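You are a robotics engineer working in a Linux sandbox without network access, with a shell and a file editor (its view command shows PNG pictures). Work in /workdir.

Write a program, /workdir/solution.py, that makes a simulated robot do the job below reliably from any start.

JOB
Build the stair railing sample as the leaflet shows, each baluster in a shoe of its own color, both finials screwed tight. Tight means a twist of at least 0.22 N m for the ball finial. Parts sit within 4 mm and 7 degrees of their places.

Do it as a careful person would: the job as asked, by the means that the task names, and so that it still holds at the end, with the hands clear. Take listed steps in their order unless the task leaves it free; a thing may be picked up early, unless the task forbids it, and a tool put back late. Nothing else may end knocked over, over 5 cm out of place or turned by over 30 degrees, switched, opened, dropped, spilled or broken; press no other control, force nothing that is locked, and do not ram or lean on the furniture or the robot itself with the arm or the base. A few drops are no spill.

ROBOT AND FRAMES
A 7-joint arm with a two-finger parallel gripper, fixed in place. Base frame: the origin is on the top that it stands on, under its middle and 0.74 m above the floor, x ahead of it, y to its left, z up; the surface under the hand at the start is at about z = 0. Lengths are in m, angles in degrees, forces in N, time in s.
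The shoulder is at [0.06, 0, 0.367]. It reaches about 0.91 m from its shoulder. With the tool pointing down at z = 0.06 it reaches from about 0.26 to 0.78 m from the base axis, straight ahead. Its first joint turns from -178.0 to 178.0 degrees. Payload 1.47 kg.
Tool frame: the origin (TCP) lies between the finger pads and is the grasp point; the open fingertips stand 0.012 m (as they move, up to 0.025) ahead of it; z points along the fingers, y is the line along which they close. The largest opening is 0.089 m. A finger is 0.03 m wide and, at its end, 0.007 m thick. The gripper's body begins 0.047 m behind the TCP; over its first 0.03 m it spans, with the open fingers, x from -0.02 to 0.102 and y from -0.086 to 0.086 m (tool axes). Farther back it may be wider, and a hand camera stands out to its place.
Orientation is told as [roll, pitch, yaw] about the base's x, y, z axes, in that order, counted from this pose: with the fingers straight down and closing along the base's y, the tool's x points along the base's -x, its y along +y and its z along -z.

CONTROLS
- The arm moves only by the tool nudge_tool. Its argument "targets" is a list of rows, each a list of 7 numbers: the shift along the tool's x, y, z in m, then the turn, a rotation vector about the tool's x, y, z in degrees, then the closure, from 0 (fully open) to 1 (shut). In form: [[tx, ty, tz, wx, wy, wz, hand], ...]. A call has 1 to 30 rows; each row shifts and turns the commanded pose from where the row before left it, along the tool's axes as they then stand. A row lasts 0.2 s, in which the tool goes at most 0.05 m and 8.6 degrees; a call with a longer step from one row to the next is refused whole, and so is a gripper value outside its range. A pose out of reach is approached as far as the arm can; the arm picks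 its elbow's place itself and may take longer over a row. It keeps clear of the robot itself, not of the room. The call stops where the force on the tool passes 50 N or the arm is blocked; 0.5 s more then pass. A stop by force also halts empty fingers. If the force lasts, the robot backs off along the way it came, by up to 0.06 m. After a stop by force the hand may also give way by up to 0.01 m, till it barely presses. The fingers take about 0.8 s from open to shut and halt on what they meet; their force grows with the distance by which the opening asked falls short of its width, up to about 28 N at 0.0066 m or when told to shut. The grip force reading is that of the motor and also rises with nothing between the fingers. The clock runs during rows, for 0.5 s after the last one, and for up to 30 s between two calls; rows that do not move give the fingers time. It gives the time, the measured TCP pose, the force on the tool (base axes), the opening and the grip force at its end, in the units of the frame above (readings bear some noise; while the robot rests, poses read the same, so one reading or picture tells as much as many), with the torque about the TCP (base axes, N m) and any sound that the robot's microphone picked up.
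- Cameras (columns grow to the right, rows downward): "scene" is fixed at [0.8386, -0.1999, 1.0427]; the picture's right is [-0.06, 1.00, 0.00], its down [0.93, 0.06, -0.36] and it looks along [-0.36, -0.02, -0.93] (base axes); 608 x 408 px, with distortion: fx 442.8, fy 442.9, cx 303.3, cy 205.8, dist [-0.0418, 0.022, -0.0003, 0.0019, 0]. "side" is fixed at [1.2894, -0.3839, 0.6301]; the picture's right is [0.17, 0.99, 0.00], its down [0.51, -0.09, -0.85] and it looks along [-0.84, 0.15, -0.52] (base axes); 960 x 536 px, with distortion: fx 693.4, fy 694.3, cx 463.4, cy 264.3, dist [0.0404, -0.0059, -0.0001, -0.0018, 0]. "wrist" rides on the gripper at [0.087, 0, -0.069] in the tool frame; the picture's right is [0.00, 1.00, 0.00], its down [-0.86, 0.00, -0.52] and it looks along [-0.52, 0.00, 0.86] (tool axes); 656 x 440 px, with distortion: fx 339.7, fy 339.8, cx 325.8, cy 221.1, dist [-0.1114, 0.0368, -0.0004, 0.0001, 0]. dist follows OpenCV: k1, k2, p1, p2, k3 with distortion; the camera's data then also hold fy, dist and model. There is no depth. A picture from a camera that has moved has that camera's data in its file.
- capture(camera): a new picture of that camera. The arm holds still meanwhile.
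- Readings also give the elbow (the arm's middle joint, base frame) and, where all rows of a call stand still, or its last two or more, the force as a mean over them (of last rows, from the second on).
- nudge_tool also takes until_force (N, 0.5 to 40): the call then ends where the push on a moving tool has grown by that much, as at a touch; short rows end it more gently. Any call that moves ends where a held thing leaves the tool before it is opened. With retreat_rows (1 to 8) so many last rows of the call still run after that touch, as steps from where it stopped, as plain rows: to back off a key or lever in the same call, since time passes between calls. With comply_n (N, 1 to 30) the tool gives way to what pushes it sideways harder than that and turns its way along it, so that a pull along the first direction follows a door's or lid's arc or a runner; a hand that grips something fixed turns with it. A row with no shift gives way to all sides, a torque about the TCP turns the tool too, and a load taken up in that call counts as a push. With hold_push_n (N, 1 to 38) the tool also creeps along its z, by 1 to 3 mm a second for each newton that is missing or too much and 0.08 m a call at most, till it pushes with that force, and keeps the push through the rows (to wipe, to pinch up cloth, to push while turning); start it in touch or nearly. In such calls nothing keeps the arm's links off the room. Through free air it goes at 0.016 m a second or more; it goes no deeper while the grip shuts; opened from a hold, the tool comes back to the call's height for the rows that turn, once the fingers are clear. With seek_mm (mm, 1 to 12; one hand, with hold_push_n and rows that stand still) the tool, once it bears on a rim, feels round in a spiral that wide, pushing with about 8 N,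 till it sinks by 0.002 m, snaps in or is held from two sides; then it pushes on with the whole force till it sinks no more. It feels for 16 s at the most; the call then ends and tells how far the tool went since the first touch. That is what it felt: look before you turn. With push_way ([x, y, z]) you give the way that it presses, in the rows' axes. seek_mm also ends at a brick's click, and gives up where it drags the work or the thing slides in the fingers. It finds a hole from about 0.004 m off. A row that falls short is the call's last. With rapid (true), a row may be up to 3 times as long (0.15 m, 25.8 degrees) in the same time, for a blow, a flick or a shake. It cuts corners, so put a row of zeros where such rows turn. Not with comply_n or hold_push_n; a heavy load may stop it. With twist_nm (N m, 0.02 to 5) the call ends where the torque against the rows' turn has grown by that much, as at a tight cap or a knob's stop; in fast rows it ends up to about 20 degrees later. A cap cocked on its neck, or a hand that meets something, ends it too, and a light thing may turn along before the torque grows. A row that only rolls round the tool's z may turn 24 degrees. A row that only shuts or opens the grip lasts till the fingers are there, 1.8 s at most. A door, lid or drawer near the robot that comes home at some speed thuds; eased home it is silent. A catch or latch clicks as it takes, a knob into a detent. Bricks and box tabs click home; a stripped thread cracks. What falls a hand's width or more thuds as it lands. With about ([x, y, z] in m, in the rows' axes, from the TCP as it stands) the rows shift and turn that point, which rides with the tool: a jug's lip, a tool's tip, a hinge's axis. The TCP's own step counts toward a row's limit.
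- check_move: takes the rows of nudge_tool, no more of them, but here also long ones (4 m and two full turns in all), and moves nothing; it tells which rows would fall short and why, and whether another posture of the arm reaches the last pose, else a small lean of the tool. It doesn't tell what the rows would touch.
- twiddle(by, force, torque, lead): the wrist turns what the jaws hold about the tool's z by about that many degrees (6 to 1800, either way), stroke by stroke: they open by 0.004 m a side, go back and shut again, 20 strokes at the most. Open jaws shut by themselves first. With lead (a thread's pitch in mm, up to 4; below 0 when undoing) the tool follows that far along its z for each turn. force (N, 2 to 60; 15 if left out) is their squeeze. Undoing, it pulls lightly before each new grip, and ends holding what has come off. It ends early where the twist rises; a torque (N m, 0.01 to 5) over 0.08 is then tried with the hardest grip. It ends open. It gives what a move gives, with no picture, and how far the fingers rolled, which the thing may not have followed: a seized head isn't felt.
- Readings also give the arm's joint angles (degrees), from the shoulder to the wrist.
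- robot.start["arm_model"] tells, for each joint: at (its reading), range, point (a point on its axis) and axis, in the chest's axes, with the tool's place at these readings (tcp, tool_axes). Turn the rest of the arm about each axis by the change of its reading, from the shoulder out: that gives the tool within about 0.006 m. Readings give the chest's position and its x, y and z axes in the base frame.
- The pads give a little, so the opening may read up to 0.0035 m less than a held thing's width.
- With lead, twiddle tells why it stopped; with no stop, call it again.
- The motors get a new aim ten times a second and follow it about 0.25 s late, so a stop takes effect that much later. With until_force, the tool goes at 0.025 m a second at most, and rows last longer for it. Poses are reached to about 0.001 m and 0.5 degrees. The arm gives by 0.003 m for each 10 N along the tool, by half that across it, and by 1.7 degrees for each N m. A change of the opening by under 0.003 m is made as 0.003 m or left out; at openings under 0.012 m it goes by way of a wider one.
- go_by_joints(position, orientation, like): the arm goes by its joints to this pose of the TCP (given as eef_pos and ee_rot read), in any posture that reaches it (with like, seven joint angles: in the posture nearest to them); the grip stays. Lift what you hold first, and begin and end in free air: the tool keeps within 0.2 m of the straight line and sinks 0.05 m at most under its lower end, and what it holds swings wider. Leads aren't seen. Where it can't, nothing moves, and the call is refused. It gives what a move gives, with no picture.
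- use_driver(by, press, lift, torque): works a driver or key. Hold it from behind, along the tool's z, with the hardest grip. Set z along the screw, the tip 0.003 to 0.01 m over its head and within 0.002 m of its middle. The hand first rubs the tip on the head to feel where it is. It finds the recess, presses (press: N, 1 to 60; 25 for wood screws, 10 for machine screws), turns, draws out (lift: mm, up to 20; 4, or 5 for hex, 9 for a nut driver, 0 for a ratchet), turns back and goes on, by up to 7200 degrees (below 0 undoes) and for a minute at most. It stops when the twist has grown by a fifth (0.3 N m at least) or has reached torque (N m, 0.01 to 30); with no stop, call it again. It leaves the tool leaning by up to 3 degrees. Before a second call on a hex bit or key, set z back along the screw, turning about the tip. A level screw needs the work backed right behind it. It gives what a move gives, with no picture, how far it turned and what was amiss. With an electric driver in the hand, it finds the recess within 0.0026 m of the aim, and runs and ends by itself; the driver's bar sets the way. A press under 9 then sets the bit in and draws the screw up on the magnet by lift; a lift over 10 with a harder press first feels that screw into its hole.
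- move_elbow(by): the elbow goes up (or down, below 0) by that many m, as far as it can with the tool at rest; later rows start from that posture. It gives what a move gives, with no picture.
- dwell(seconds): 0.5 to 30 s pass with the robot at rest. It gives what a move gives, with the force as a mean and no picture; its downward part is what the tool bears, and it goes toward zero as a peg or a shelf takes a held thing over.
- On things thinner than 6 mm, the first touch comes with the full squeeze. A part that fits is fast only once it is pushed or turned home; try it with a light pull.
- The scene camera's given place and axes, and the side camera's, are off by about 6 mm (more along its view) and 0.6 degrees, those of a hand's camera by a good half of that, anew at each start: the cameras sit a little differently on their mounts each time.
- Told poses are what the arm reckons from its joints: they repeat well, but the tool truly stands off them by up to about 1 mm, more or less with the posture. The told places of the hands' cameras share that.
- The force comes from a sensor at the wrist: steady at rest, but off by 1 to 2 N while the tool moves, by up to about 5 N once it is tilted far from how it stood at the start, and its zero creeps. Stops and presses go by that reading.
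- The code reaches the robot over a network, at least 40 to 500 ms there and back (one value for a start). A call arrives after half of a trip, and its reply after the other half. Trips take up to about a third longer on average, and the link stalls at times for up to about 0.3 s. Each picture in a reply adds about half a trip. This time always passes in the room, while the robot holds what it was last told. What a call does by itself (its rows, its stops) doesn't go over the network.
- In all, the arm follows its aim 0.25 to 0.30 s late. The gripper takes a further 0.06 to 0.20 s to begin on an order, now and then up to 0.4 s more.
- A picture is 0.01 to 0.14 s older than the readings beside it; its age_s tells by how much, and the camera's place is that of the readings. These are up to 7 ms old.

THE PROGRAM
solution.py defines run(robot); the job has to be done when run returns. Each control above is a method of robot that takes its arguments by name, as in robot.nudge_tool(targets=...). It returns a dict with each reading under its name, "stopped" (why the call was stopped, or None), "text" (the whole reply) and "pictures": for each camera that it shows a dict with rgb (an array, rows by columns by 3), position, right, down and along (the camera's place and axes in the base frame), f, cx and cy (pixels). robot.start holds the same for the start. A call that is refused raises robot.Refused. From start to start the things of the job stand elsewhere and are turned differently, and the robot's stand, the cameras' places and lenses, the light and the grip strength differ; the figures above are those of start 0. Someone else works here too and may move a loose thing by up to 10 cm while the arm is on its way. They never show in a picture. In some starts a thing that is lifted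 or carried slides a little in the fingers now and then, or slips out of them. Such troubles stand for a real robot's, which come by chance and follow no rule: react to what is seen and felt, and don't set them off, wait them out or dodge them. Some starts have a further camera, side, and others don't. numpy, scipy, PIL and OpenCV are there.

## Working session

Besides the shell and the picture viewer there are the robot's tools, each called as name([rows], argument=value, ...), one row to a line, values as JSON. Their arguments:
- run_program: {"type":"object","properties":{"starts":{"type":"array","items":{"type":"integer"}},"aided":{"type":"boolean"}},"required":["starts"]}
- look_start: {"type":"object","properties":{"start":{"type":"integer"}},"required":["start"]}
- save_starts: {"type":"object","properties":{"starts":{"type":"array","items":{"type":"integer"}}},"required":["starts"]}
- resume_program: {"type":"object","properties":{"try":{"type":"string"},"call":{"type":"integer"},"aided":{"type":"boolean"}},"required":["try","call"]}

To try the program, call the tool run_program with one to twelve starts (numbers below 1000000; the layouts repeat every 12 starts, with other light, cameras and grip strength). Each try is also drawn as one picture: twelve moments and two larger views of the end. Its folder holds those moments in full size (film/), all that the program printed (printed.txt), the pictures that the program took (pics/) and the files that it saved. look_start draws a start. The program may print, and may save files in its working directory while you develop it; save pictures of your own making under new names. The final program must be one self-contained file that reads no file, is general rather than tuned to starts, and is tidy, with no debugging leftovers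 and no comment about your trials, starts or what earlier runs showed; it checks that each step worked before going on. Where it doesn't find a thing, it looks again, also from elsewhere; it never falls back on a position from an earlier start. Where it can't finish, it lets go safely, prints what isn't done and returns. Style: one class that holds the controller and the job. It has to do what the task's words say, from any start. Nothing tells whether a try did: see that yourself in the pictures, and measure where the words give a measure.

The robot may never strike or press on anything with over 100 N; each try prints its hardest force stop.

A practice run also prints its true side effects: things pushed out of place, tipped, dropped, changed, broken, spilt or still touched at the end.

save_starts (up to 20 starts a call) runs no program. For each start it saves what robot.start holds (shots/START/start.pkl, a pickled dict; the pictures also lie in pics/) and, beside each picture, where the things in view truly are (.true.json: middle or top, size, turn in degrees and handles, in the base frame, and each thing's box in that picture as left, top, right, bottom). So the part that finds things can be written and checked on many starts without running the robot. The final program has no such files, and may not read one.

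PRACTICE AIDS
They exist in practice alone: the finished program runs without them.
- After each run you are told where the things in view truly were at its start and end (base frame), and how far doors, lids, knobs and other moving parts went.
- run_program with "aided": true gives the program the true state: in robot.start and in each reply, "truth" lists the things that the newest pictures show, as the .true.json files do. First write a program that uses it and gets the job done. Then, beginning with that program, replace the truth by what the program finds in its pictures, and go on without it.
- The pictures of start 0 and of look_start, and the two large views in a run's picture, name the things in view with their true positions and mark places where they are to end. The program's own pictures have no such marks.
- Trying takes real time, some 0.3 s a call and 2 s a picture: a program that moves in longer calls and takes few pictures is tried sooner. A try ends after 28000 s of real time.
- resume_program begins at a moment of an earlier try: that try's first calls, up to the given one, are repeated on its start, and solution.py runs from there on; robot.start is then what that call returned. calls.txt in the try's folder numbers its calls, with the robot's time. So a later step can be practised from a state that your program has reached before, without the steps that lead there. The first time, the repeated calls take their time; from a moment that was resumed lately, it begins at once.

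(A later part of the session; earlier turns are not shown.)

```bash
        self.view = self.wrist_view(self.robot.capture(camera="wrist")["pictures"]["wrist"])
        return self.view

    def screens(self, *names):
        """The solids that may hide these things."""
        things = self.others("table", *names)
        if self.held in names:
            side = shift(0, WIDTH[kind_of(self.held)] / 2, fingertip(self.opening))
            things.update({"left finger": self.tool @ side, "right finger": self.tool @ turn(2, 180) @ side})
        elif self.held:
            things[self.held] = self.tool @ self.hold
        return solids_of(things)

    def in_sight(self, cameras, points, solids):
        """Which points each of these places of the hand camera would show."""
        frame = cv2.erode(self.view.open, np.ones((41, 41), np.uint8))
        sight = points - cameras[:, None, :3, 3]
        pixels = project(self.view, carry(inv(cameras), points), np.eye(4))
        return ((read(frame, pixels) > 0) & (dot(sight, sight) < 0.56 ** 2) & (unit(sight)[..., 2] < -0.55)
                & ~hidden(cameras[:, None, :3, 3], points, solids))

    def look(self, points, weights, distance, names=(), unlike=()):
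        """Takes a picture from a place nearby that shows the most of these points, unlike earlier views."""
        count = 500
        targets = points[self.rng.choice(len(points), count, p=weights / weights.sum())]
        if np.ptp(points, axis=0).max() < distance:
            targets[:] = np.average(points, 0, weights)
        azimuth, roll = self.rng.uniform(0, 360, (2, count))
        cameras = (pose(None, targets) @ turn(2, azimuth) @ turn(1, 180 - self.rng.uniform(0, 50, count))
                   @ turn(2, roll) @ turn(0, -6) @ shift(z=-distance * self.rng.uniform(0.9, 1.3, count)))
        tools = cameras @ inv(self.eye)
        free = clearance(tools, self.load(), solids_of(self.things)) > 0.025
        cameras, tools = cameras[free], tools[free]
        shown = self.in_sight(cameras, points, self.screens(*names)) @ weights
        cost = 12 * (1 - shown / shown.max(initial=1e-9))
        for view in unlike:
            cost += 2 * np.maximum(np.einsum("nij,ij->n", cameras[:, :3, :3], view.camera[:3, :3]) - 1, 0)
        for batch in np.array_split(np.argsort(cost), 4):
            index, joints, strain = ways(tools[batch, None], self.things, self.load(), 100)
            if len(index):
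                self.go(joints[np.argmin(cost[batch[index]] + strain + 1.5 * travel(joints, self.joints))])
                return self.capture()
        raise RuntimeError("there is no place to look from")

    def look_at(self, name, frame, unlike=()):
        points = carry(frame, SHAPES[kind_of(name)].faces[:40, 0])
        return self.look(points, np.ones(40), max(0.2, 1.1 * norm(np.ptp(points, axis=0))), [name], unlike)

    def refit(self, name, frame, slack, unseen=1.0):
        """Fits a thing to the latest picture. Returns its likeness and its pose."""
        solids = self.screens(name)
        frame = fit([self.view], name, frame, middle_of(name, frame), slack, solids, reaches=(8, 5, 3, 2, 1.5, 1.5))[0]
        return match([self.view], name, frame, solids, unseen), frame

    def set_frame(self, name, frame):
        """Notes where a thing is; the parts that are built in follow the tread."""
        self.things[name] = frame
        if "tread" in self.things:
            self.things.update({part: self.things["tread"] @ PLACES[part] for part in self.placed})
EOF
cat > parts/65_find.py <<'EOF'

    # ------------------------------------------------------------ finding

    def spots(self, step, margin, *names):
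        """Places on the table, this far from its edges, where nothing else is known to be."""
        cells = grid(*[np.arange(margin - half, half - margin, step) for half in TABLE_HALF])
        spots = carry(self.things["table"], np.c_[cells, np.zeros(len(cells))]) * [1, 1, 0]
        for box in zip(*solids_of(self.others("table", "rest", *names))):
            spots = spots[box_distance(spots + 0.012 * EZ, *box) > 0.006]
        return spots

    def search_anew(self, centre, spread):
        """Drops the pictures taken so far, and expects what is sought within about this spread of a place."""
        cells = self.spots(0.03, 0.03, "tread", *self.placed) + 0.015 * EZ
        if "tread" in self.things:
            cells[(np.abs(carry(inv(self.things["tread"]), cells)) < SOLIDS["tread"][0, 3:6] + EZ).all(1), 2] = 0.04
        self.views, self.cells = [], cells[norm(cells[:, :2] - SHOULDER[:2], axis=1) < 0.92]
        self.unseen = 1 / (1 + (norm(self.cells[:, :2] - centre[:2], axis=1) / spread) ** 4)

    def scan(self):
        """Adds a picture of the part of the table that has been seen the least."""
        self.views.append(self.look(self.cells, self.unseen, 0.38))
        self.unseen[self.in_sight(self.view.camera[None], self.cells, self.screens())[0]] *= 0.03

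    def guess(self, name, views, spots, ways):
        """The likeness and pose of a thing at the best of these spots, lying in one of its commonest ways."""
        kind, solids, found = kind_of(name), self.screens(name), (0, None)
        if name in BARS and "rest" in self.things:
            across = carry(self.things["rest"], grid(np.arange(-0.09, 0.091, 0.006), [-0.008, 0, 0.008], [0]))
            across = across[norm(across[:, None] - spots[::5], axis=2).min(1, initial=1) < 0.02]
            found = detect(views, name, across, solids, [(turn(2, heading(self.things["rest"])) @ RESTING[kind][0][0], 20, 0)])
        if found[0] < SURE:
            facing = turn(2, heading(self.things["table"]))
            restings = [(facing @ frame, span, doubt) for frame, span, doubt in RESTING[kind][:ways]]
            found = max(found, detect(views, name, spots, solids, restings), key=lambda one: one[0])
        return found

    def find(self, name, ways=1):
        """Seeks a thing in the pictures so far, and looks again from nearer or elsewhere till it is sure."""
        step = SEARCH[kind_of(name)][0]
        spots = self.spots(step, 0.02, name)
        if ways > 1 and name in PLACES:
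            top = grid(np.arange(-0.12, 0.121, step), np.arange(-0.05, 0.051, step), [TREAD_TOP])
            spots = np.vstack([spots, carry(self.things["tread"], top)])
        for attempt in range(10):
            score, frame = self.guess(name, self.views[-12:], spots, ways + attempt // 2)
            self.trace("guess", name, score, frame if frame is None else frame[:3, 3])
            if LIKELY < score < SURE:
                near = norm(spots[:, :2] - frame[:2, 3], axis=1) < 4 * step
                self.views.append(self.look_at(name, frame))
                score, frame = self.guess(name, [self.view], spots[near], 3)
                self.trace("close", name, score, frame if frame is None else frame[:3, 3])
                spots = spots[~near] if score < LIKELY else spots
            if score > SEEN:
                return self.set_frame(name, frame)
            self.scan()
        raise RuntimeError(f"the {name} is not to be found")

    def lose(self, name, place):
        """Forgets a thing that is no longer where it was; the search for it will begin around a place."""
        self.things.pop(name, None)
        self.search_anew(place, 0.12)

    def calibrate(self):
        """Learns from views of the tread how the hand camera sits on its mount, and its color cast."""
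        tread, views = self.things["tread"], []
        points = carry(tread, grid(np.linspace(-0.11, 0.11, 8), [-0.05, 0, 0.05], [TREAD_TOP + 0.002]))
        for _ in range(4):
            views.append(self.look(points, np.ones(len(points)), 0.24, unlike=views))
        self.views += views
        self.things["tread"], self.mount = fit(self.views, "tread", tread, tread, ON_TOP, self.screens("tread"),
                                               [0.004] * 3 + [0.008] * 3, (10, 7, 5, 3, 2, 1.5, 1.5))
        self.mount_doubt, self.cast = 0.002, np.median([view.cast for view in self.views], 0)
        self.eye = self.eye @ self.mount
        for view in self.views:
            view.tint[..., :2] += view.cast - self.cast
            view.camera, view.colors = view.camera @ self.mount, {}
        self.trace("calibrated", untwist(self.mount), match(views, "tread", self.things["tread"], self.screens("tread")))

    def survey(self):
        """Finds the table and all that is on it. Till the tread's posts are known, the hand stays above them."""
        scene = self.room_view(self.robot.start["pictures"]["scene"])
        table = find_table([scene]) @ shift(y=-0.035)
        self.things["table"] = shift(z=STUD_TOP) @ table
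        self.search_anew(table[:3, 3], 2.0)
        self.views = [scene]
        self.find("leaflet")
        self.views = [self.view]
        for _ in range(3):
            self.scan()
        self.find("tread")
        self.things["table"] = table
        self.calibrate()
        for _ in range(2):
            self.scan()
        table = find_table(self.views + [scene])
        table = fit(self.views, "table", table, table, [0.02, 0.02, 0, 0, 0, 0.03], self.screens(),
                    reaches=(20, 12, 7, 4, 2, 2))[0]
        self.things["table"] = table @ shift(y=-0.012)
        for name in ["rail", "gold bar", "copper bar", "rest", "black bar", "silver bar", *SHOES, *FINIALS]:
            self.find(name)
EOF
cat > parts/70_handle.py <<'EOF'

    # ------------------------------------------------------------ choosing grips

    def rate(self, name, frames, grips, families, rise, taking):
        """The cost of each grip on a thing that stands at each frame, and the posture to come from."""
        kind, things = kind_of(name), self.others(name)
        solids, tools = solids_of(things), frames[:, None] @ grips
        shut, parted = hand_spheres(WIDTH[kind]), hand_spheres(WIDTH[kind] + PLAY)
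        room = np.where(tools[..., 2, 2] < 0.05, 0.02, 0)

        def narrow(paths, spheres):
            room[room > 0.0015] = np.minimum(
                room[room > 0.0015], clearance(paths[room > 0.0015], spheres, solids, 0.02).min(1))

        narrow(tools[:, :, None], shut)
        narrow(empty_path(tools), parted)
        narrow(loaded_path(tools, rise)[:, :, 1:], shut)
        narrow(loaded_path(tools, rise)[:, :, 1:] @ inv(grips)[:, None], thing_spheres(kind, np.eye(4)))
        rows, columns = np.nonzero(room > 0.0015)
        costs, postures = np.full(room.shape, np.inf), np.zeros(room.shape + (7,))
        if len(rows):
            _, first, group = np.unique(np.c_[rows, families[columns]], axis=0, return_index=True, return_inverse=True)
            chosen = tools[rows[first], columns[first]]
            legs = empty_path(chosen), loaded_path(chosen, rise)
            load = np.vstack([shut, thing_spheres(kind, inv(grips[0]))]) if len(grips) == 1 else shut
            index, joints, strain = ways(np.concatenate(legs[::-1] if taking else legs, 1), things, load, 12)
            strain = strain + 0.5 * travel(joints, self.joints)
            order = np.argsort(-strain)
            best, ends = np.full(len(first), np.inf), np.zeros((len(first), 7))
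            best[index[order]], ends[index[order]] = strain[order], joints[order]
            costs[rows, columns] = best[group.ravel()] + 0.004 / room[rows, columns]
            postures[rows, columns] = ends[group.ravel()]
        return costs, postures

    def choose_grip(self, name, grips, targets):
        """The cost, the grip and the first posture for bringing a thing to one of the targets."""
        (grips, costs, families), kind = grips, kind_of(name)
        hand = hand_spheres(WIDTH[kind])
        costs = costs + 1e3 * (clearance(grips, hand[hand[:, 3] > 0.01], solids_of({name: np.eye(4)})) < 0.002)
        keep = np.argsort(costs)[:(costs < 1e3).sum()]
        taking, postures = self.rate(name, variants(name, self.things[name]), grips[keep], families[keep], 0.015, True)
        good = np.isfinite(taking).any(0)
        if not good.any():
            return np.inf, None, None
        keep, taking, postures = keep[good], taking[:, good], postures[:, good]
        giving = self.rate(name, variants(name, targets), grips[keep], families[keep], RISE[kind], False)[0]
        total = taking + giving.min(0, initial=np.inf) + costs[keep]
        way, grip = np.unravel_index(np.argmin(total), total.shape)
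        self.trace("grip", name, total[way, grip], families[keep[grip]], costs[keep[grip]], taking[way, grip])
        return total[way, grip], SYMMETRIES[kind][way] @ grips[keep[grip]], postures[way, grip]

    # ------------------------------------------------------------ taking and putting

    def confirm(self, name, slack):
        """Follows a thing in the latest picture, and raises if the picture shows that it has gone."""
        before = self.things[name]
        score, frame = self.refit(name, before, slack)
        self.trace("seen", name, score, untwist(inv(before) @ frame))
        distance, angle = gap(before, frame)
        if score < SEEN or distance > 0.008 or angle > 10:
            self.lose(name, before[:3, 3])
            raise RuntimeError(f"the {name} is not where it was")
        self.set_frame(name, frame)

    def approach(self, name, grip, posture):
        """Goes to a thing with parted fingers, seeing on the way that it is still there."""
        self.set_opening(WIDTH[kind_of(name)] + PLAY)
        self.go(posture)
        self.glide(self.things[name] @ grip @ shift(z=-0.06))
        self.capture()
        self.confirm(name, ON_TOP)
        self.settle(self.things[name] @ grip @ shift(z=-0.025))
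        if self.glide(self.things[name] @ grip, pace=0.005, until_force=6):
            self.lose(name, self.tool[:3, 3])
            raise RuntimeError(f"the hand met something on its way to the {name}")
        self.nudge([STILL])

    def pinch(self, name):
        self.set_opening(0)
        if abs(self.opening - WIDTH[kind_of(name)] + 0.002) > 0.005:
            self.lose(name, self.tool[:3, 3])
            raise RuntimeError(f"the fingers did not close on the {name}")

    def sight_held(self, hold):
        """How the held thing sits in the hand by a new picture; a bias in that is the same each time."""
        frame = detect_held(self.capture(), self.held, self.tool @ hold, self.tool, self.screens(self.held))
        return inv(self.tool) @ frame

    def check_hold(self):
        """Makes sure that the thing is still in the hand, and follows it if it has slid there."""
        if self.opening < WIDTH[kind_of(self.held)] - 0.007:
            raise RuntimeError(f"the {self.held} is not between the fingers")
        sighted, points = self.sight_held(self.sighted), SHAPES[kind_of(self.held)].faces[:, 0]
        moved = norm(carry(sighted, points) - carry(self.sighted, points), axis=1).max()
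        self.trace("hold", moved * 1e3, untwist(sighted @ inv(self.sighted)))
        if moved > 0.0015:
            self.hold, self.sighted = sighted @ inv(self.sighted) @ self.hold, sighted

    def take(self, name, grip, posture):
        self.approach(name, grip, posture)
        self.pinch(name)
        miss = untwist(inv(self.tool) @ self.things.pop(name) @ grip)
        self.held, self.hold = name, twist(miss * [1, 0, 1, 0, 1, 0]) @ inv(grip)
        self.sighted = self.sight_held(self.hold)
        self.trace("gripped", miss, untwist(self.sighted @ inv(self.hold)))
        if self.glide(*loaded_path(self.tool, 0.015)[1::2], pace=0.01):
            raise RuntimeError(f"the arm was stopped while lifting the {name}")
        self.check_hold()

    def bring(self, targets):
        """Carries what is held to just above the best of these targets, and returns that target."""
        rise, targets = RISE[kind_of(self.held)], variants(self.held, targets)
        costs, postures = self.rate(self.held, targets, inv(self.hold)[None], np.zeros(1), rise, False)
        if not np.isfinite(costs).any():
            raise RuntimeError(f"the {self.held} cannot be put there as it is held")
        best = np.argmin(costs)
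        self.go(postures[best, 0])
        self.check_hold()
        self.settle(shift(z=rise) @ targets[best] @ inv(self.hold))
        return targets[best]

    def lower(self, goal, force):
        """Lowers the tool towards a goal till it is there or meets something."""
        self.glide(shift(z=goal[2, 3] - self.tool[2, 3] - 0.003) @ self.tool, pace=0.003, until_force=force)

    def let_go(self, frame):
        name, self.held = self.held, None
        self.set_opening(WIDTH[kind_of(name)] + PLAY)
        self.set_frame(name, frame)
        self.glide(empty_path(self.tool)[-1], pace=0.01)

    def free_places(self, name, resting, taken=()):
        """A few frames for a thing, lying in this way, that have room around them and are easy to reach."""
        spots, body = self.spots(0.04, 0.07, name), thing_spheres(kind_of(name), np.eye(4))
        upright = resting[2, 2] > 0.9 and name != "rail"
        frames = pose(None, spots)[:, None] @ turn(2, [0] if upright else np.arange(0, 180, 30)) @ resting
        things = {**self.others("table", name), **dict(taken)}
        room = clearance(frames, body, solids_of(things), 0.09)
        ends = carry(inv(self.things["table"]) @ frames, body[:, :3])
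        room = np.minimum(room, (TABLE_HALF - np.abs(ends[..., :2])).min((-1, -2)))
        cost = np.abs(norm(spots[:, :2] - SHOULDER[:2], axis=1) - 0.45)[:, None] - 3 * room
        chosen = []
        for frame in frames[room > 0.02][np.argsort(cost[room > 0.02])]:
            if len(chosen) < (3 if upright else 6) and all(np.dot(gap(frame, other), [12, 0.025]) > 1 for other in chosen):
                chosen.append(frame)
        return np.reshape(chosen, (-1, 4, 4))

    def set_down(self, targets):
        target = self.bring(targets)
        self.lower(target @ inv(self.hold), 3)
        self.let_go(target)

    def stage(self, name, taken=()):
        """Moves a thing to a free place where it is easy to take anew, and stands it upright if it can."""
        for resting in STAGES[kind_of(name)]:
            targets = self.free_places(name, resting, taken)
            cost, grip, posture = self.choose_grip(name, MOVING_GRIPS[kind_of(name)], targets)
            if np.isfinite(cost):
                self.take(name, grip, posture)
                self.set_down(targets)
                return True
        return False

    # ------------------------------------------------------------ sliding

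    def slides(self, name, riders, moves):
        """The frames along those of these moves (x, y, degrees) that meet nothing and end on the table."""
        start, steps = self.things[name], moves[:, None] * np.linspace(0, 1, 7)[:, None]
        frames = start @ shift(steps[..., 0], steps[..., 1]) @ turn(2, steps[..., 2])
        spheres = np.vstack([thing_spheres(kind_of(part), inv(start) @ self.things[part]) for part in [name, *riders]])
        room = clearance(frames, spheres, solids_of(self.others("table", name, *riders)))
        ends = carry(inv(self.things["table"]) @ frames[:, -1], spheres[:, :3])
        on_table = (np.abs(ends[..., :2]) < TABLE_HALF - 0.02).all((1, 2))
        return frames[(room.min(1) > np.minimum(room[:, 0] - 0.002, 0.012)) & on_table]

    def slide_grip(self, name, riders, frames):
        """The cost, the grip and the first posture for dragging a thing through these frames."""
        (grips, costs, _), hand = SLIDING_GRIPS[name], hand_spheres(WIDTH[name] + PLAY)
        grips = (turn(2, [0, 180])[:, None] @ grips).reshape(-1, 4, 4)
        entry = empty_path(frames[0] @ grips)
        paths = np.concatenate([empty_path(frames[-1] @ grips)[:, ::-1], frames[-2:0:-1] @ grips[:, None], entry], 1)
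        room = np.minimum(clearance(paths, hand, solids_of(self.others(name, *riders))).min(1),
                          clearance(entry, hand, solids_of(self.things)).min(1))
        free = np.flatnonzero(room > 0.0015)
        index, joints, strain = ways(paths[free], self.things, hand, 12)
        if not len(index):
            return np.inf, None, None
        total = (np.resize(costs, len(grips)) + 0.004 / room)[free[index]] + strain + 0.5 * travel(joints, self.joints)
        best = np.argmin(total)
        return total[best], grips[free[index[best]]], joints[best]

    def slide(self, name, riders, paths):
        """Drags a thing, with what lies on it, along the first of these paths that the arm can follow."""
        for path in paths:
            cost, grip, posture = self.slide_grip(name, riders, path)
            self.trace("slide", name, untwist(inv(path[0]) @ path[-1]), cost)
            if cost < 16:
                break
        else:
            return False
        self.approach(name, grip, posture)
        if name == "rest":
            self.pinch(name)
            options = {"until_force": 15}
        else:
            options = {"hold_push_n": 14, "push_way": (-self.tool[2, :3]).tolist()}
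            self.nudge([STILL] * 8, **options)
        start = self.tool
        self.glide(*path[1:] @ inv(path[0]) @ start, pace=0.008, **options)
        self.nudge([STILL])
        move = self.tool @ inv(start)
        move = shift(*self.tool[:2, 3]) @ turn(2, heading(move)) @ shift(*-start[:2, 3])
        for part in [name, *riders]:
            self.set_frame(part, move @ self.things[part])
        self.set_opening(WIDTH[name] + PLAY)
        self.glide(empty_path(self.tool)[-1], pace=0.01)
        return True

    def draw_near(self, name, parts):
        """Slides the rest or the rail to where the first of these parts is easy to take, and the others too."""
        steps, start = np.arange(-0.15, 0.151, 0.03), self.things[name]
        riders, turns = (parts, np.arange(-90, 91, 15)) if name == "rest" else ([], [0])
        paths = self.slides(name, riders, grid(steps, steps, turns))
        costs = np.array([np.dot(gap(start, path[-1]), [0.4, 0.0005]) for path in paths])
        solids = solids_of(self.others("table", name, *parts))
        for part, weight in zip(parts, (2, 0.5, 0.5, 0.5)):
            grips, grip_costs, _ = GRIPS[kind_of(part)]
            grips = variants(part, inv(start) @ self.things[part]) @ grips[np.argmin(grip_costs)]
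            tools = paths[:, -1:] @ grips[np.argsort(grips[:, 2, 2])[:2]]
            reach = norm(carry(tools, -WRIST_TO_TCP[None] * EZ)[..., 0, :] - SHOULDER, axis=-1)
            room = clearance(empty_path(tools)[:, :, ::3], hand_spheres(WIDTH[kind_of(part)] + PLAY), solids).min(2)
            costs += weight * (np.maximum(reach, 0.6) + 0.1 * (room < 0.015)).min(1)
        paths = [path for path in paths[np.argsort(costs)[:40]] if np.dot(gap(start, path[-1]), [100, 0.1]) > 1]
        if name == "rest":
            self.rest_stops.append(start)
        return self.slide(name, riders, paths)

    def restore_rest(self):
        """Slides the emptied rest back to where it lay, by its earlier stops where the straight way is not free."""
        while self.rest_stops:
            for count, stop in enumerate(self.rest_stops):
                move = inv(self.things["rest"]) @ stop
                moves = np.array([*move[:2, 3], (heading(move) + 90) % 180 - 90]) + grid(
                    [0, -0.015, 0.015], [0, -0.015, 0.015], [0])
                if norm(moves[0] / [0.025, 0.025, 12]) < 1 or self.slide("rest", [], self.slides("rest", [], moves)):
                    del self.rest_stops[count:]
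                    break
            else:
                raise RuntimeError("the rest cannot be slid back")
EOF
cat > parts/80_job.py <<'EOF'

    # ------------------------------------------------------------ the job

    def fetch(self, name):
        """Takes a part so that it can be put in its place, after making it ready where that is needed."""
        for _ in range(5):
            cost, grip, posture = self.choose_grip(name, GRIPS[kind_of(name)], self.things["tread"] @ PLACES[name])
            if cost < EASY or not self.make_ready(name):
                break
        else:
            cost, grip, posture = self.choose_grip(name, GRIPS[kind_of(name)], self.things["tread"] @ PLACES[name])
        if np.isinf(cost):
            self.lose(name, self.things[name][:3, 3])
            raise RuntimeError(f"there is no grip on the {name}")
        self.take(name, grip, posture)

    def make_ready(self, name):
        """Moves a part to where it is easier to take. Tells whether there was a way to."""
        lying = [bar for bar in BARS if bar in self.things and bar not in self.placed
                 and (np.abs((inv(self.things["rest"]) @ self.things[bar])[:3, 3] - 0.018 * EZ) < [0.1, 0.04, 0.004]).all()]
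        if name in lying:
            return self.draw_near("rest", lying)
        return self.stage(name) or name == "rail" and self.draw_near(name, [name])

    def seat(self):
        """Puts the held part in its place, feeling for that where the part stops short."""
        name = self.held
        entry, slack = SEATS[kind_of(name)]
        place = inv(self.things["tread"]) @ self.bring(self.things["tread"] @ PLACES[name])
        self.check_hold()
        self.confirm("tread", CLOSE_BY)
        goal = self.things["tread"] @ place @ inv(self.hold)
        self.settle(shift(z=entry) @ goal)
        self.lower(goal, 5)
        for feeling in ({}, {"seek_mm": 4}, {}, {"seek_mm": 6}):
            self.trace("short", untwist(inv(goal @ self.hold) @ self.tool @ self.hold))
            if self.tool[2, 3] - goal[2, 3] > slack and self.opening > WIDTH[kind_of(name)] - 0.007:
                self.nudge([STILL] * 6, hold_push_n=8, push_way=(-self.tool[2, :3]).tolist(), **feeling)
            else:
                break
        if self.tool[2, 3] - goal[2, 3] > slack or self.opening < WIDTH[kind_of(name)] - 0.007:
            raise RuntimeError(f"the {name} did not go into its place")

    def screw(self):
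        """Turns the finial on its stud till it is tight."""
        name, self.held = self.held, None
        for _ in range(4):
            stopped = self.note(self.robot.twiddle(by=1080, force=15, torque=TIGHT, lead=1.25))
            self.closure = 1 - self.opening / FULL_OPENING
            if stopped:
                break
        self.held = name
        if "twist" not in (stopped or ""):
            self.let_go(self.tool @ self.hold)
            raise RuntimeError(f"the {name} did not get tight")

    def sits(self, name):
        """Looks, if need be from several sides, whether a part sits in its place."""
        views = []
        for attempt in range(3):
            views.append(self.look_at(name, self.things[name], views) if attempt else self.capture())
            self.confirm("tread", CLOSE_BY)
            score, frame = self.refit(name, self.things[name], CLOSE_BY, 0)
            distance, angle = gap(self.things[name], frame)
            self.trace("sits", name, score, untwist(inv(self.things[name]) @ frame))
            if score > SEEN and distance < 0.003 and angle < 6:
                return True
        return False

    def install(self, name):
        """One attempt to build a part in."""
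        for thing in ("tread", name):
            if thing not in self.things and thing != self.held:
                self.find(thing, 3)
        if not self.held:
            self.fetch(name)
        self.seat()
        if name in FINIALS:
            self.screw()
        self.placed.append(name)
        self.let_go(self.tool @ self.hold)
        if not self.sits(name):
            self.placed.remove(name)
            self.lose(name, self.things[name][:3, 3])
            raise RuntimeError(f"the {name} does not show in its place")

    def get_clear(self):
        """After a step went wrong: notes what has slipped out, and draws the hand out of a tight spot."""
        self.nudge([STILL] * 3)
        if self.held and self.opening < WIDTH[kind_of(self.held)] - 0.007:
            self.lose(self.held, (self.tool @ self.hold)[:3, 3])
            self.held = None
        if not self.held and self.closure == 1:
            self.set_opening(self.opening + PLAY)
        if clearance(self.tool, self.load(), solids_of(self.things)) < (0.01 if self.held else 0.03):
            self.glide(shift(z=RISE[kind_of(self.held)]) @ self.tool if self.held else empty_path(self.tool)[-1], pace=0.01)

    def put_aside(self):
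        """Sets what is held down on a free part of the table."""
        self.set_down(np.concatenate([self.free_places(self.held, resting) for resting in STAGES[kind_of(self.held)]]))

    def insist(self, step, *names, attempts=8):
        """Repeats a step till it works; what is held is taken anew after every other failure."""
        for attempt in range(attempts):
            try:
                if self.held and attempt % 2 == 0:
                    self.put_aside()
                return step(*names)
            except RuntimeError as trouble:
                print(f"Trouble: {trouble}.")
                self.get_clear()
        raise RuntimeError("a step went wrong again and again")

    def build(self):
        try:
            self.survey()
            for name in PLACES:
                self.insist(self.install, name)
                if name == BARS[-1]:
                    self.insist(self.restore_rest)
            self.look_at("tread", self.things["tread"])
            print("The railing is built.")
        except RuntimeError as trouble:
            print(f"Stopped: {trouble}. Not done:", ", ".join(name for name in PLACES if name not in self.placed))

    def trace(self, *values):
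        pass
EOF
python3 - <<'EOF'
p='/workdir/dev/parts/60_control.py';s=open(p).read()
s=s.replace('''STILL = np.zeros(6)
''','''STILL = np.zeros(6)
# For each kind: from how far above its place it is lowered by feel, and how far above it counts as seated.
SEATS = {"shoe": (0.006, 0.0013), "twisted": (0.041, 0.004), "knuckle": (0.041, 0.004), "rail": (0.043, 0.0025),
         "finial": (0.015, 0.0093)}
# For each kind: the ways in which it may be set down on the table, the best first.
STAGES = {kind: [RESTING[kind][way][0] for way in ways] for kind, ways in (
    ("shoe", (0, 2)), ("twisted", (1,)), ("knuckle", (1,)), ("rail", (0,)), ("finial", (1, 0)))}
''')
open(p,'w').write(s)
p='/workdir/dev/dbg.py';s=open(p).read()
s=s.replace("def trace(s,*a): say('*',*a)","def trace(s,*a): say('*',*a)\n    def get_clear(s): say('TROUBLE',repr(sys.exc_info()[1]),'cpu %.0f'%time.process_time());s.dump();super().get_clear()\n    def install(s,n): say('INSTALL',n,'call',s.robot.n,'cpu %.0f'%time.process_time());s.snap();super().install(n)\n    def snap(s): s.snaps[s.robot.n]=pickle.dumps({k:getattr(s,k) for k in KEYS});pickle.dump(s.snaps,open('snaps.pkl','wb'))\n    def restore(s,run,n):\n        for k,v in pickle.loads(pickle.load(open(f'/workdir/runs/{run}/snaps.pkl','rb'))[n]).items(): setattr(s,k,v)\n        s.robot.n=n")
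s=s.replace("s.log=[];","s.log=[];s.snaps={};").replace("class Dev(","KEYS=('things','placed','rest_stops','held','hold','sighted','closure','mount','mount_doubt','cast','eye','cells','unseen','rng')\nclass Dev(")
open(p,'w').write(s)
EOF
sh build.sh; cat > ../solution.py <<'EOF'
import sys;sys.path.insert(0,'/workdir/dev')
from dbg import *
import traceback
def run(robot):
    b=Dev(robot)
    try: b.build()
    except Exception as e: print(traceback.format_exc()[-900:])
    finally: b.dump();say('END cpu %.0f'%time.process_time())
EOF
cat > t6.py <<'EOF'
from w import *
import types,time
from multiprocessing import Pool
def one(s):
    d=load(s);b=RailingBuilder(types.SimpleNamespace(start=d));W=world_from_truth(layout(s),1)
    scene=b.room_view(d['pictures']['scene']);table=find_table([scene])@shift(y=-.035);b.things['table']=shift(z=STUD_TOP)@table
    sc,F=b.guess('leaflet',[scene],b.spots(.02,.02),1)
    return '%d:%.2f'%(s,sc)
cv2.setNumThreads(1)
print(*Pool(2).map(one,range(48)))
EOF
OMP_NUM_THREADS=1 timeout 500 python3 t6.py
```

```text
0:1.43 1:1.62 2:1.68 3:1.52 4:1.45 5:1.29 6:1.62 7:1.25 8:1.36 9:1.21 10:1.66 11:1.56 12:1.51 13:1.45 14:1.47 15:1.34 16:1.49 17:1.34 18:1.46 19:1.20 20:1.23 21:1.58 22:1.46 23:1.65 24:1.51 25:1.54 26:1.52 27:1.52 28:1.52 29:1.35 30:1.35 31:1.52 32:1.55 33:1.43 34:1.35 35:1.36 36:1.53 37:1.52 38:1.49 39:1.35 40:1.20 41:1.33 42:1.48 43:1.48 44:1.66 45:1.49 46:1.47 47:1.54
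```

run_program(starts=[2,0])

```text
start 2: the program ran to its end; ended at 872 s after 419 calls; force stops 0; side effects: none; picture: runs/020_start2/film.png
truly, at the start (base frame, m): black baluster shoe middle [0.299, 0.154, 0.01], turned -21.0 degrees; black twisted baluster middle [0.671, -0.425, 0.018], turned 175.0 degrees; gold baluster shoe middle [0.373, 0.099, 0.01], turned -49.0 degrees; gold knuckle baluster middle [0.723, -0.429, 0.018], turned 175.0 degrees; silver baluster shoe middle [0.334, 0.017, 0.01], turned -114.0 degrees; silver twisted baluster middle [0.775, -0.433, 0.018], turned 175.0 degrees; copper baluster shoe middle [0.249, 0.087, 0.01], turned 72.0 degrees; copper knuckle baluster middle [0.62, -0.421, 0.018], turned 175.0 degrees; oak handrail middle [0.551, -0.017, 0.014], turned -57.0 degrees; ball finial middle [0.198, 0.203, 0.018], turned 89.0 degrees; ball finial middle [0.236, -0.116, 0.018], turned 75.0 degrees; stair tread middle [0.457, -0.174, 0.098], turned 137.0 degrees
truly, at the end (base frame, m): black baluster shoe middle [0.519, -0.23, 0.037], turned 47.0 degrees; black twisted baluster middle [0.519, -0.23, 0.088], turned -43.0 degrees; gold baluster shoe middle [0.477, -0.193, 0.037], turned -133.0 degrees; gold knuckle baluster middle [0.478, -0.192, 0.088], turned -43.0 degrees; silver baluster shoe middle [0.437, -0.154, 0.037], turned 137.0 degrees; silver twisted baluster middle [0.437, -0.154, 0.088], turned -43.0 degrees; copper baluster shoe middle [0.395, -0.117, 0.037], turned 47.0 degrees; copper knuckle baluster middle [0.395, -0.117, 0.088], turned -43.0 degrees; oak handrail middle [0.457, -0.173, 0.17], turned -43.0 degrees; ball finial middle [0.198, 0.203, 0.018], turned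 89.0 degrees; ball finial middle [0.561, -0.27, 0.208], turned -127.0 degrees; stair tread middle [0.457, -0.174, 0.098], turned 137.0 degrees; baluster rest middle [0.697, -0.426, 0.006], turned 175.0 degrees; railing leaflet middle [0.459, -0.574, 0.133], turned 142.0 degrees
Trouble: the tread is not where it was.
ap();super().install(n)
                                                                                                ~~~~~~~~~~~~~~~^^^
  File "/workdir/dev/sol.py", line 1516, in install
    self.find(thing, 3)
    ~~~~~~~~~^^^^^^^^^^
  File "/workdir/dev/sol.py", line 1138, in find
    score, frame = self.guess(name, self.views[-12:], spots, ways + attempt // 2)
                   ~~~~~~~~~~^^^^^^^^^^^^^^^^^^^^^^^^^^^^^^^^^^^^^^^^^^^^^^^^^^^^
  File "/workdir/dev/sol.py", line 1127, in guess
    found = max(found, detect(views, name, spots, solids, restings), key=lambda one: one[0])
                       ~~~~~~^^^^^^^^^^^^^^^^^^^^^^^^^^^^^^^^^^^^^^
  File "/workdir/dev/sol.py", line 869, in detect
    degrees = min(np.degrees(1.3 * step / np.abs(shapes[30][0].faces[:, 0]).max()), 20)
                                                 ~~~~~~~~~~^^^
IndexError: list index out of range

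start 0: the program ran to its end; ended at 368 s after 177 calls; force stops 0; side effects: none; picture: runs/020_start0/film.png
truly, at the start (base frame, m): black baluster shoe middle [0.394, 0.029, 0.01], turned -143.0 degrees; black twisted baluster middle [0.573, -0.509, 0.018], turned 144.0 degrees; gold baluster shoe middle [0.244, -0.059, 0.01], turned 163.0 degrees; gold knuckle baluster middle [0.615, -0.54, 0.018], turned 144.0 degrees; silver baluster shoe middle [0.315, 0.054, 0.01], turned -40.0 degrees; silver twisted baluster middle [0.658, -0.57, 0.018], turned 144.0 degrees; copper baluster shoe middle [0.381, -0.059, 0.01], turned -144.0 degrees; copper knuckle baluster middle [0.531, -0.479, 0.018], turned 144.0 degrees; oak handrail middle [0.572, -0.232, 0.014], turned -52.0 degrees; ball finial middle [0.403, -0.16, 0.018], turned 27.0 degrees; ball finial middle [0.14, -0.349, 0.018], turned -165.0 degrees; stair tread middle [0.356, -0.272, 0.098], turned 131.0 degrees
truly, at the end (base frame, m): black baluster shoe middle [0.412, -0.336, 0.037], turned 40.0 degrees; black twisted baluster middle [0.577, -0.537, 0.018], turned -176.0 degrees; gold baluster shoe middle [0.375, -0.293, 0.037], turned -50.0 degrees; gold knuckle baluster middle [0.629, -0.534, 0.018], turned -176.0 degrees; silver baluster shoe middle [0.338, -0.251, 0.037], turned -140.0 degrees; silver twisted baluster middle [0.681, -0.531, 0.018], turned -176.0 degrees; copper baluster shoe middle [0.302, -0.209, 0.037], turned -139.0 degrees; copper knuckle baluster middle [0.525, -0.541, 0.018], turned -176.0 degrees; oak handrail middle [0.572, -0.232, 0.014], turned -52.0 degrees; ball finial middle [0.403, -0.16, 0.018], turned 27.0 degrees; ball finial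 middle [0.14, -0.349, 0.018], turned -165.0 degrees; baluster rest middle [0.604, -0.534, 0.006], turned -175.0 degrees; stair tread middle [0.356, -0.272, 0.098], turned 131.0 degrees; railing leaflet middle [0.34, -0.64, 0.133], turned 133.0 degrees
Trouble: the black bar is not where it was.
ot.n,'cpu %.0f'%time.process_time());s.snap();super().install(n)
                                                                                                ~~~~~~~~~~~~~~~^^^
  File "/workdir/dev/sol.py", line 1516, in install
    self.find(thing, 3)
    ~~~~~~~~~^^^^^^^^^^
  File "/workdir/dev/sol.py", line 1138, in find
    score, frame = self.guess(name, self.views[-12:], spots, ways + attempt // 2)
                   ~~~~~~~~~~^^^^^^^^^^^^^^^^^^^^^^^^^^^^^^^^^^^^^^^^^^^^^^^^^^^^
  File "/workdir/dev/sol.py", line 1123, in guess
    found = detect(views, name, across, solids, [(turn(2, heading(self.things["rest"])) @ RESTING[kind][0][0], 20, 0)])
  File "/workdir/dev/sol.py", line 869, in detect
    degrees = min(np.degrees(1.3 * step / np.abs(shapes[30][0].faces[:, 0]).max()), 20)
                                                 ~~~~~~~~~~^^^
IndexError: list index out of range
```

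```bash
cd /workdir/runs; grep -E "^\*|^INST|^TROUB|^END" 020_start2/log.txt | cut -c1-130 | grep -v "gripped\|^\* hold"
```

```text
* guess leaflet 1.68 [ 465.7 -563.6    0. ]
* guess tread 1.43 [ 454.9 -175.3    0. ]
* calibrated [-0.3  1.5 -2.3 -4.4  4.3  2.2] 1.55
* guess rail 1.42 [551.4 -16.6   0. ]
* guess gold bar 1.47 [ 723.4 -429.1   18. ]
* guess copper bar 1.38 [ 619.6 -420.5   18. ]
* guess rest 1.05 [ 695.8 -426.8    0. ]
* close rest 1.16 [ 695.1 -426.8    0. ]
* guess black bar 1.06 [ 671.4 -424.8   18. ]
* close black bar 1.01 [ 671.6 -425.3   18. ]
* guess silver bar 1.20 [ 775.5 -432.9   18. ]
* guess black shoe 1.52 [298.4 154.2   0. ]
* guess gold shoe 1.72 [373.   99.2   0. ]
* guess silver shoe 1.21 [333.3  17.5   0. ]
* guess copper shoe 1.58 [248.5  87.3   0. ]
* guess first finial 1.57 [242.1 -93.5  17. ]
* guess second finial 1.62 [198.4 227.2  17. ]
INSTALL black shoe call 38 cpu 102
* grip black shoe 11.35 -8.00 3.11 3.71
* seen black shoe 1.66 [-0.9  0.6  0.   0.   0.  -1.7]
* seen tread 1.27 [-0.3  0.2  0.8 -0.1  0.5  0. ]
* short [ 0.2  0.6 -0.8 -0.5 -3.6  5.7]
* seen tread 1.32 [ 0.1  0.  -0.2  0.3 -0.7  0.5]
* sits black shoe 1.53 [-0.5  0.2 -0.4 -0.1  0.1  2.5]
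INSTALL gold shoe call 70 cpu 109
* grip gold shoe 8.67 0.00 2.33 3.09
* seen gold shoe 1.93 [-0.7 -0.   0.   0.   0.  -0.9]
* seen tread 1.16 [-0.1  0.1 -0.5  0.9  1.9  0.2]
* short [ 0.3 -0.3  0.1  1.7  2.4  3.7]
* seen tread 1.26 [ 0.1  0.4 -0.   1.4 -1.  -3.9]
* sits gold shoe 1.89 [-0.1 -0.1  0.1  0.1 -0.   7.9]
INSTALL silver shoe call 96 cpu 114
* grip silver shoe 9.83 0.00 2.33 3.94
* seen silver shoe 1.46 [-0.1  0.1  0.   0.   0.  -1.6]
* seen tread 1.17 [-0.1 -1.1  0.1 -3.8 -1.5  3.9]
* short [ 0.  -0.5 -0.1  2.8 -0.4  2. ]
* seen tread 1.19 [ 0.2  0.4  0.3 -4.9  1.6 -2.7]
* sits silver shoe 1.32 [ 0.1 -0.2  0.4 -0.   0.2  4.8]
INSTALL copper shoe call 126 cpu 120
* grip copper shoe 10.96 -16.00 3.18 3.57
* seen copper shoe 1.77 [0.2 0.2 0.  0.  0.  0.4]
* seen tread 1.17 [ 0.4 -0.   0.6  0.9 -2.   2.4]
* short [-0.  -0.6 -1.6  2.   1.1  1.3]
* seen tread 1.26 [ 0.7 -0.1 -0.1  4.   1.3 -0.9]
* sits copper shoe 1.75 [-1.2 -0.4 -0.4 -0.1  0.3  2.5]
INSTALL black bar call 157 cpu 124
* grip black bar 11.69 20.00 2.10 4.80
* seen black bar 1.24 [-0.4 -0.   0.9 -0.   4.2  0. ]
* seen tread 1.29 [-0.8  0.1 -0.2  2.4 -0.7  0.1]
* short [ 0.4 -0.3  1.6  3.4  5.4 -1.4]
* seen tread 1.33 [ 0.1  0.4 -0.5  1.9 -3.8 -8.5]
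* sits black bar 1.32 [ 0.9 -2.2  0.1  1.4 -0.9 -5.5]
INSTALL gold bar call 188 cpu 134
* slide rest [   0.  -150.     0.     0.     0.  1047.2] inf
* slide rest [ -30. -150.    0.    0.    0. 1309.] 8.58
* seen rest 1.47 [-1.2  0.1  0.   0.   0.  -0.4]
* grip gold bar 9.64 20.00 2.10 4.05
* seen gold bar 1.74 [-0.1  0.  -0.5  0.  -7.4 -0. ]
* seen tread 1.42 [ 0.2  0.2 -0.9  0.1 -0.2  6.5]
* short [ 0.5  0.8  0.  -2.4  0.2  2.4]
* seen tread 1.46 [-0.1  0.2  0.1 -0.3  0.5 -1.2]
* sits gold bar 1.43 [ 0.6 -0.8 -0.3  1.9 -0.6  1.1]
INSTALL silver bar call 234 cpu 141
* grip silver bar 8.66 20.00 2.10 3.67
* seen silver bar 1.51 [-0.2  0.  -1.9  0.  -9.7 -0. ]
* seen tread 1.34 [-0.1 -0.4 -0.2 -0.4  3.5  3.1]
* short [ 0.3  0.1 -0.2 -3.3  3.4  1.8]
* seen tread 1.54 [0.2 0.7 0.1 0.8 0.7 1.3]
* sits silver bar 0.72 [-0.2 -1.5 -0.   1.4 -1.  -3.3]
INSTALL copper bar call 265 cpu 150
* grip copper bar inf -20.00 10.10 inf
* slide rest [ 90. -30.   0.   0.   0.   0.] 6.31
* seen rest 1.90 [ 0.1 -0.5  0.   0.   0.  -5.1]
* grip copper bar 8.76 20.00 2.10 3.48
* seen copper bar 1.80 [-0.8  0.  -0.6  0.  -4.4 -0. ]
* seen tread 1.17 [ 0.2 -0.  -0.8 -0.2  1.2  0.8]
* short [ 0.3 -0.1  0.3 -5.9 -3.8 -1.6]
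* seen tread 1.33 [-0.3 -0.   0.1 -2.6  1.7  1. ]
* sits copper bar 1.39 [-0.1 -0.4 -0.4  1.8 -1.5  3.2]
* slide rest [   63.4    40.3     0.      0.      0.  -1304.9] 8.81
* seen rest 1.88 [-0.4  0.2  0.   0.   0.   1.1]
INSTALL rail call 328 cpu 159
* grip rail 6.80 0.00 0.00 3.58
* seen rail 1.34 [-0.3 -0.1  0.   0.   0.   0.5]
* seen tread 1.00 [ 0. -0.  0. -0.  0.  0.]
* short [-0.8  0.  39.   1.5 -1.4  1.8]
* short [-0.7 -0.5 29.2  1.5 10.8  0.1]
* short [  0.2  -0.8   0.9   6.7 -78.2  -1.4]
* seen tread 1.09 [-2.7 -1.   1.8 -0.3 -0.9 -2.2]
* sits rail 0.84 [ 0.3  0.6  0.8  0.1  0.5 -4. ]
INSTALL first finial call 357 cpu 167
* grip first finial 10.54 50.00 3.55 3.74
* seen first finial 1.72 [ 0.1  0.  -0.6 -0.  -6.6 -0.2]
* grip first finial 6.78 0.00 0.15 3.43
* seen first finial 1.45 [-1.   0.9  0.   0.   0.  -3.7]
* seen tread 0.99 [-0.8  0.3  0.3 -0.3 -0.1  1.4]
* short [-0.5 -0.8  9.9  0.3 -0.5 -2.6]
* short [-0.9 -0.7  9.9 -1.   1.6 -2.6]
* short [ 1.9 -0.4  5.6  4.  20.2  2.7]
* seen tread 1.06 [-5.5 -0.5  0.3 -2.4  4.  -3.3]
* sits first finial 0.85 [ 3.8 -0.3  0.5 -0.   0.1 -0.2]
* seen tread 1.12 [ 8.2 -1.1  0.6 -2.  -1.6  3.6]
TROUBLE RuntimeError('the tread is not where it was') cpu 202
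INSTALL first finial call 419 cpu 202
END cpu 202
```

```bash
cd /workdir/runs && grep -E "^\*|^INST|^TROUB|^END|pic" 020_start0/log.txt | cut -c1-130 | tail -22; grep -h "^\* hold" 020*/log.txt | cut -d' ' -f3 | tr '\n' ' '; wc -l ../dev/sol.py
```

```text
  pic 34
* hold 1.05 [-0.4 -0.2  0.7  0.5 -6.1 -0.3]
  pic 35
* hold 1.06 [ -0.3  -0.1   0.5   1.  -13.1  -0.8]
  pic 36
* hold 0.49 [  0.3  -0.1   0.2   0.3 -11.5   0. ]
* seen tread 1.17 [-0.1  0.2 -0.  -0.5 -0.5 -2.4]
* short [-0.3 -0.2 -0.4  2.   0.7  4.2]
  pic 37
* seen tread 1.24 [ 0.8 -0.2 -0.  -0.9 -0.9  1.5]
* sits copper shoe 1.62 [-0.7  0.5  0.  -0.2  0.6  1.6]
INSTALL black bar call 155 cpu 136
* grip black bar 16.52 15.00 2.73 9.78
* slide rest [   0.   -30.     0.     0.     0.  1047.2] 9.05
  pic 38
* seen rest 1.57 [ 0.8  0.3  0.   0.   0.  -1.3]
* grip black bar 10.66 15.00 2.73 4.09
  pic 39
* seen black bar 0.33 [-2.6  0.  -1.8  0.  15.9  0. ]
TROUBLE RuntimeError('the black bar is not where it was') cpu 138
INSTALL black bar call 177 cpu 138
END cpu 138
0.20 1.24 0.98 0.65 0.41 0.49 0.41 0.57 0.51 1.05 1.06 0.49 0.28 0.82 0.61 0.37 0.06 0.32 0.64 0.99 0.64 0.50 0.82 0.57 2.25 0.93 0.84 0.67 1.47 1.41 2.88 0.41 0.95 0.57 0.77 0.86 0.49 0.83 1.04 0.29 0.45 0.22 0.73 0.10 1573 ../dev/sol.py
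```

```bash
cd /workdir/runs && grep -A22 "slide rest" 020_start0/log.txt | cut -c1-260 | grep -v "^\*\|pic" | head -20; echo; grep -B1 -A200 "INSTALL rail" 020_start2/log.txt | cut -c1-220 | grep -A14 -E "seen tread 1.00|seen tread 0.99" | head -44; grep pic 020_start2/log.txt | tail -1
```

```text
  #156 nud t332 p[0.3142, -0.2247, 0.1329] r[-0.2, -16.1, 130.6] F[-0.3, -0.5, -0.5] M[0.1, -0.02, -0.02] op0.0299  
  #157 go_ t333 p[0.5175, -0.2576, 0.1748] r[-6.0, 4.1, 168.6] F[0.2, 0.1, 0.5] M[0.0, 0.04, 0.01] op0.0299  
     TEXT POSTURE OFF [ 1. -3. -2.  0.  3. -3. -2.]
  #158 go_ t335 p[0.5403, -0.4183, 0.103] r[0.1, 0.0, 144.4] F[0.2, 0.3, 0.1] M[-0.03, 0.03, 0.01] op0.0299  
     TEXT POSTURE OFF [ 1. -4. -4.  0.  4. -3. -0.]
  #159 nud t336 p[0.54, -0.4185, 0.1027] r[0.1, 0.0, 144.4] F[0.2, 0.2, 0.2] M[-0.02, 0.03, 0.01] op0.0299  
  #160 nud t337 p[0.5395, -0.4192, 0.0879] r[0.1, 0.0, 144.3] F[0.1, 0.1, 0.3] M[-0.01, 0.02, 0.01] op0.0299  
  #162 nud t339 p[0.5392, -0.4179, 0.0527] r[0.1, 0.0, 144.4] F[0.2, 0.2, -0.2] M[-0.02, 0.03, 0.01] op0.0299  
  #163 nud t341 p[0.5397, -0.4182, 0.0287] r[0.0, 0.0, 143.9] F[0.2, 0.2, 0.0] M[-0.01, 0.04, 0.01] op0.0299 {'until_force': 6} 
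  #164 nud t342 p[0.5398, -0.4181, 0.029] r[0.0, 0.0, 143.9] F[0.1, 0.2, -0.1] M[-0.01, 0.02, 0.01] op0.0299  
  #165 nud t343 p[0.5398, -0.4181, 0.029] r[0.0, 0.0, 143.9] F[-0.1, 0.5, 0.2] M[0.06, 0.04, 0.0] op0.0139  
  #166 nud t350 p[0.4923, -0.4819, 0.0291] r[-0.4, 0.4, -162.9] F[-1.8, 1.9, 3.4] M[-0.02, 0.0, -0.18] op0.0160 {'until_force': 15} 
  #167 nud t352 p[0.4919, -0.4923, 0.029] r[-0.4, 0.5, -156.3] F[-1.2, 1.8, 3.1] M[0.0, 0.01, -0.13] op0.0160 {'until_force': 15} 
  #168 nud t352 p[0.4919, -0.4923, 0.029] r[-0.4, 0.5, -156.3] F[-1.1, 1.9, 2.9] M[-0.03, 0.04, -0.12] op0.0160  
  #169 nud t354 p[0.4918, -0.492, 0.0282] r[-0.1, 0.3, -155.9] F[0.4, 0.5, 0.0] M[-0.06, 0.06, 0.01] op0.0299  
  #170 nud t356 p[0.4923, -0.4929, 0.1035] r[0.0, 0.3, -155.8] F[0.2, 0.2, 0.0] M[-0.02, 0.04, 0.01] op0.0299  
  #171 nud t358 p[0.4923, -0.4931, 0.1034] r[0.0, 0.3, -155.9] F[0.2, 0.3, 0.0] M[-0.03, 0.04, 0.01] op0.0269  
  #172 go_ t361 p[0.5544, -0.4353, 0.1126] r[-0.2, -15.0, -65.9] F[0.3, 0.7, 0.3] M[-0.08, 0.04, -0.01] op0.0269  
  #173 nud t362 p[0.5544, -0.4353, 0.1125] r[-0.1, -14.9, -66.1] F[0.4, 0.9, 0.4] M[-0.1, 0.07, -0.02] op0.0269  

* seen tread 1.00 [ 0. -0.  0. -0.  0.  0.]
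  #349 nud t582 p[0.4556, -0.1734, 0.2258] r[0.1, 0.2, 137.0] F[-0.3, 0.0, -2.7] M[0.01, -0.05, 0.0] op0.0480  
  #350 nud t583 p[0.4567, -0.1745, 0.226] r[-0.4, 0.2, 137.5] F[-0.3, 0.1, -2.7] M[-0.01, -0.07, 0.0] op0.0480  
  #351 nud t584 p[0.4558, -0.1734, 0.2261] r[0.1, 0.2, 137.5] F[0.0, 0.1, -2.9] M[0.01, -0.01, 0.0] op0.0480  
  #352 nud t586 p[0.4563, -0.1743, 0.2221] r[0.1, 0.1, 137.5] F[1.3, -1.7, -3.5] M[0.04, -0.03, -0.02] op0.0480 {'until_force': 5} stopped in row 4: the force on the tool changed by as much as was asked; the commanded po
     TEXT stopped in row 4: the force on the tool changed by as much as was asked; the commanded pose now lies on the row's line, as far along as the tool got
* short [-0.8  0.  39.   1.5 -1.4  1.8]
  #353 nud t588 p[0.4564, -0.1736, 0.2123] r[0.1, 0.8, 137.4] F[1.8, -1.4, -0.7] M[-0.22, -0.27, -0.1] op0.0480 {'hold_push_n': 8, 'push_way': [-0.001745328365898186, -0.0017453257076118663, 0.9999969538288952]} 
* short [-0.7 -0.5 29.2  1.5 10.8  0.1]
  #354 nud t594 p[0.4579, -0.1745, 0.1839] r[0.4, -4.3, 137.3] F[2.5, -2.3, -1.6] M[0.1, 0.04, -0.06] op0.0480 {'hold_push_n': 8, 'push_way': [-0.013962180339145147, -0.0017451582382867533, 0.9999010010710561], 'seek_mm'
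     TEXT the tool went since the first touch: [0.0017, -0.0009, -0.0282] | stopped in row 6: it sank and bears again, or is held from two sides; the commanded pose is now the measured one
* short [  0.2  -0.8   0.9   6.7 -78.2  -1.4]
  #355 nud t595 p[0.4579, -0.1744, 0.1838] r[0.4, -4.3, 137.3] F[-0.1, 0.1, 0.2] M[-0.01, -0.03, 0.0] op0.0648  
  #356 nud t598 p[0.4618, -0.1775, 0.2594] r[0.3, -4.1, 137.3] F[-0.2, 0.0, 0.0] M[0.02, -0.04, -0.01] op0.0648  
  pic 68
--
* seen tread 0.99 [-0.8  0.3  0.3 -0.3 -0.1  1.4]
  #404 nud t694 p[0.5639, -0.2716, 0.2315] r[0.0, -0.4, -42.8] F[-0.3, 0.0, -0.2] M[0.02, -0.05, 0.0] op0.0343  
  #405 nud t696 p[0.563, -0.2725, 0.2316] r[0.0, -0.4, -42.3] F[-0.2, 0.1, -0.2] M[0.01, -0.04, 0.0] op0.0343  
  #406 nud t697 p[0.5638, -0.2715, 0.2315] r[0.0, -0.4, -42.8] F[-0.4, -0.2, -0.2] M[0.05, -0.06, -0.01] op0.0343  
  #407 nud t698 p[0.564, -0.2715, 0.2261] r[0.0, -0.4, -42.8] F[-0.5, 0.1, 0.4] M[0.04, -0.09, -0.01] op0.0343 {'until_force': 5} stopped in row 5: the force on the tool changed by as much as was asked; the commanded pos
     TEXT stopped in row 5: the force on the tool changed by as much as was asked; the commanded pose now lies on the row's line, as far along as the tool got
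* short [-0.5 -0.8  9.9  0.3 -0.5 -2.6]
  #408 nud t700 p[0.5642, -0.2717, 0.2261] r[0.1, -0.5, -42.8] F[-1.7, 1.1, 8.1] M[0.06, 0.01, -0.01] op0.0343 {'hold_push_n': 8, 'push_way': [0.006981260297961674, -4.336808689942018e-19, 0.9999756307053946]} 
* short [-0.9 -0.7  9.9 -1.   1.6 -2.6]
  #409 nud t709 p[0.5612, -0.2703, 0.2218] r[0.1, -1.6, -42.5] F[0.6, -0.2, 0.9] M[0.01, -0.08, -0.02] op0.0341 {'hold_push_n': 8, 'push_way': [0.008726535498374058, -0.0017452619091421202, 0.9999604000354533], 'seek_mm'
     TEXT the tool went since the first touch: [-0.0031, 0.0016, -0.004] | stopped in row 6: it sank and bears again, or is held from two sides; the commanded pose is now the measured one
* short [ 1.9 -0.4  5.6  4.  20.2  2.7]
  #410 twi t775 p[0.5615, -0.2705, 0.2165] r[0.0, 2.2, 136.2] F[-0.6, -0.2, 0.0] M[0.04, -0.11, 0.0] op0.0509 {'by': 1080, 'force': 15, 'torque': 0.33, 'lead': 1.25} 
     TEXT fingers rolled: 1080.0 | strokes: 7
  #411 twi t841 p[0.5625, -0.2701, 0.2129] r[-0.5, -1.9, -33.9] F[-0.3, -0.1, 0.1] M[0.03, -0.06, -0.01] op0.0509 {'by': 1080, 'force': 15, 'torque': 0.33, 'lead': 1.25} 
  pic 79
```

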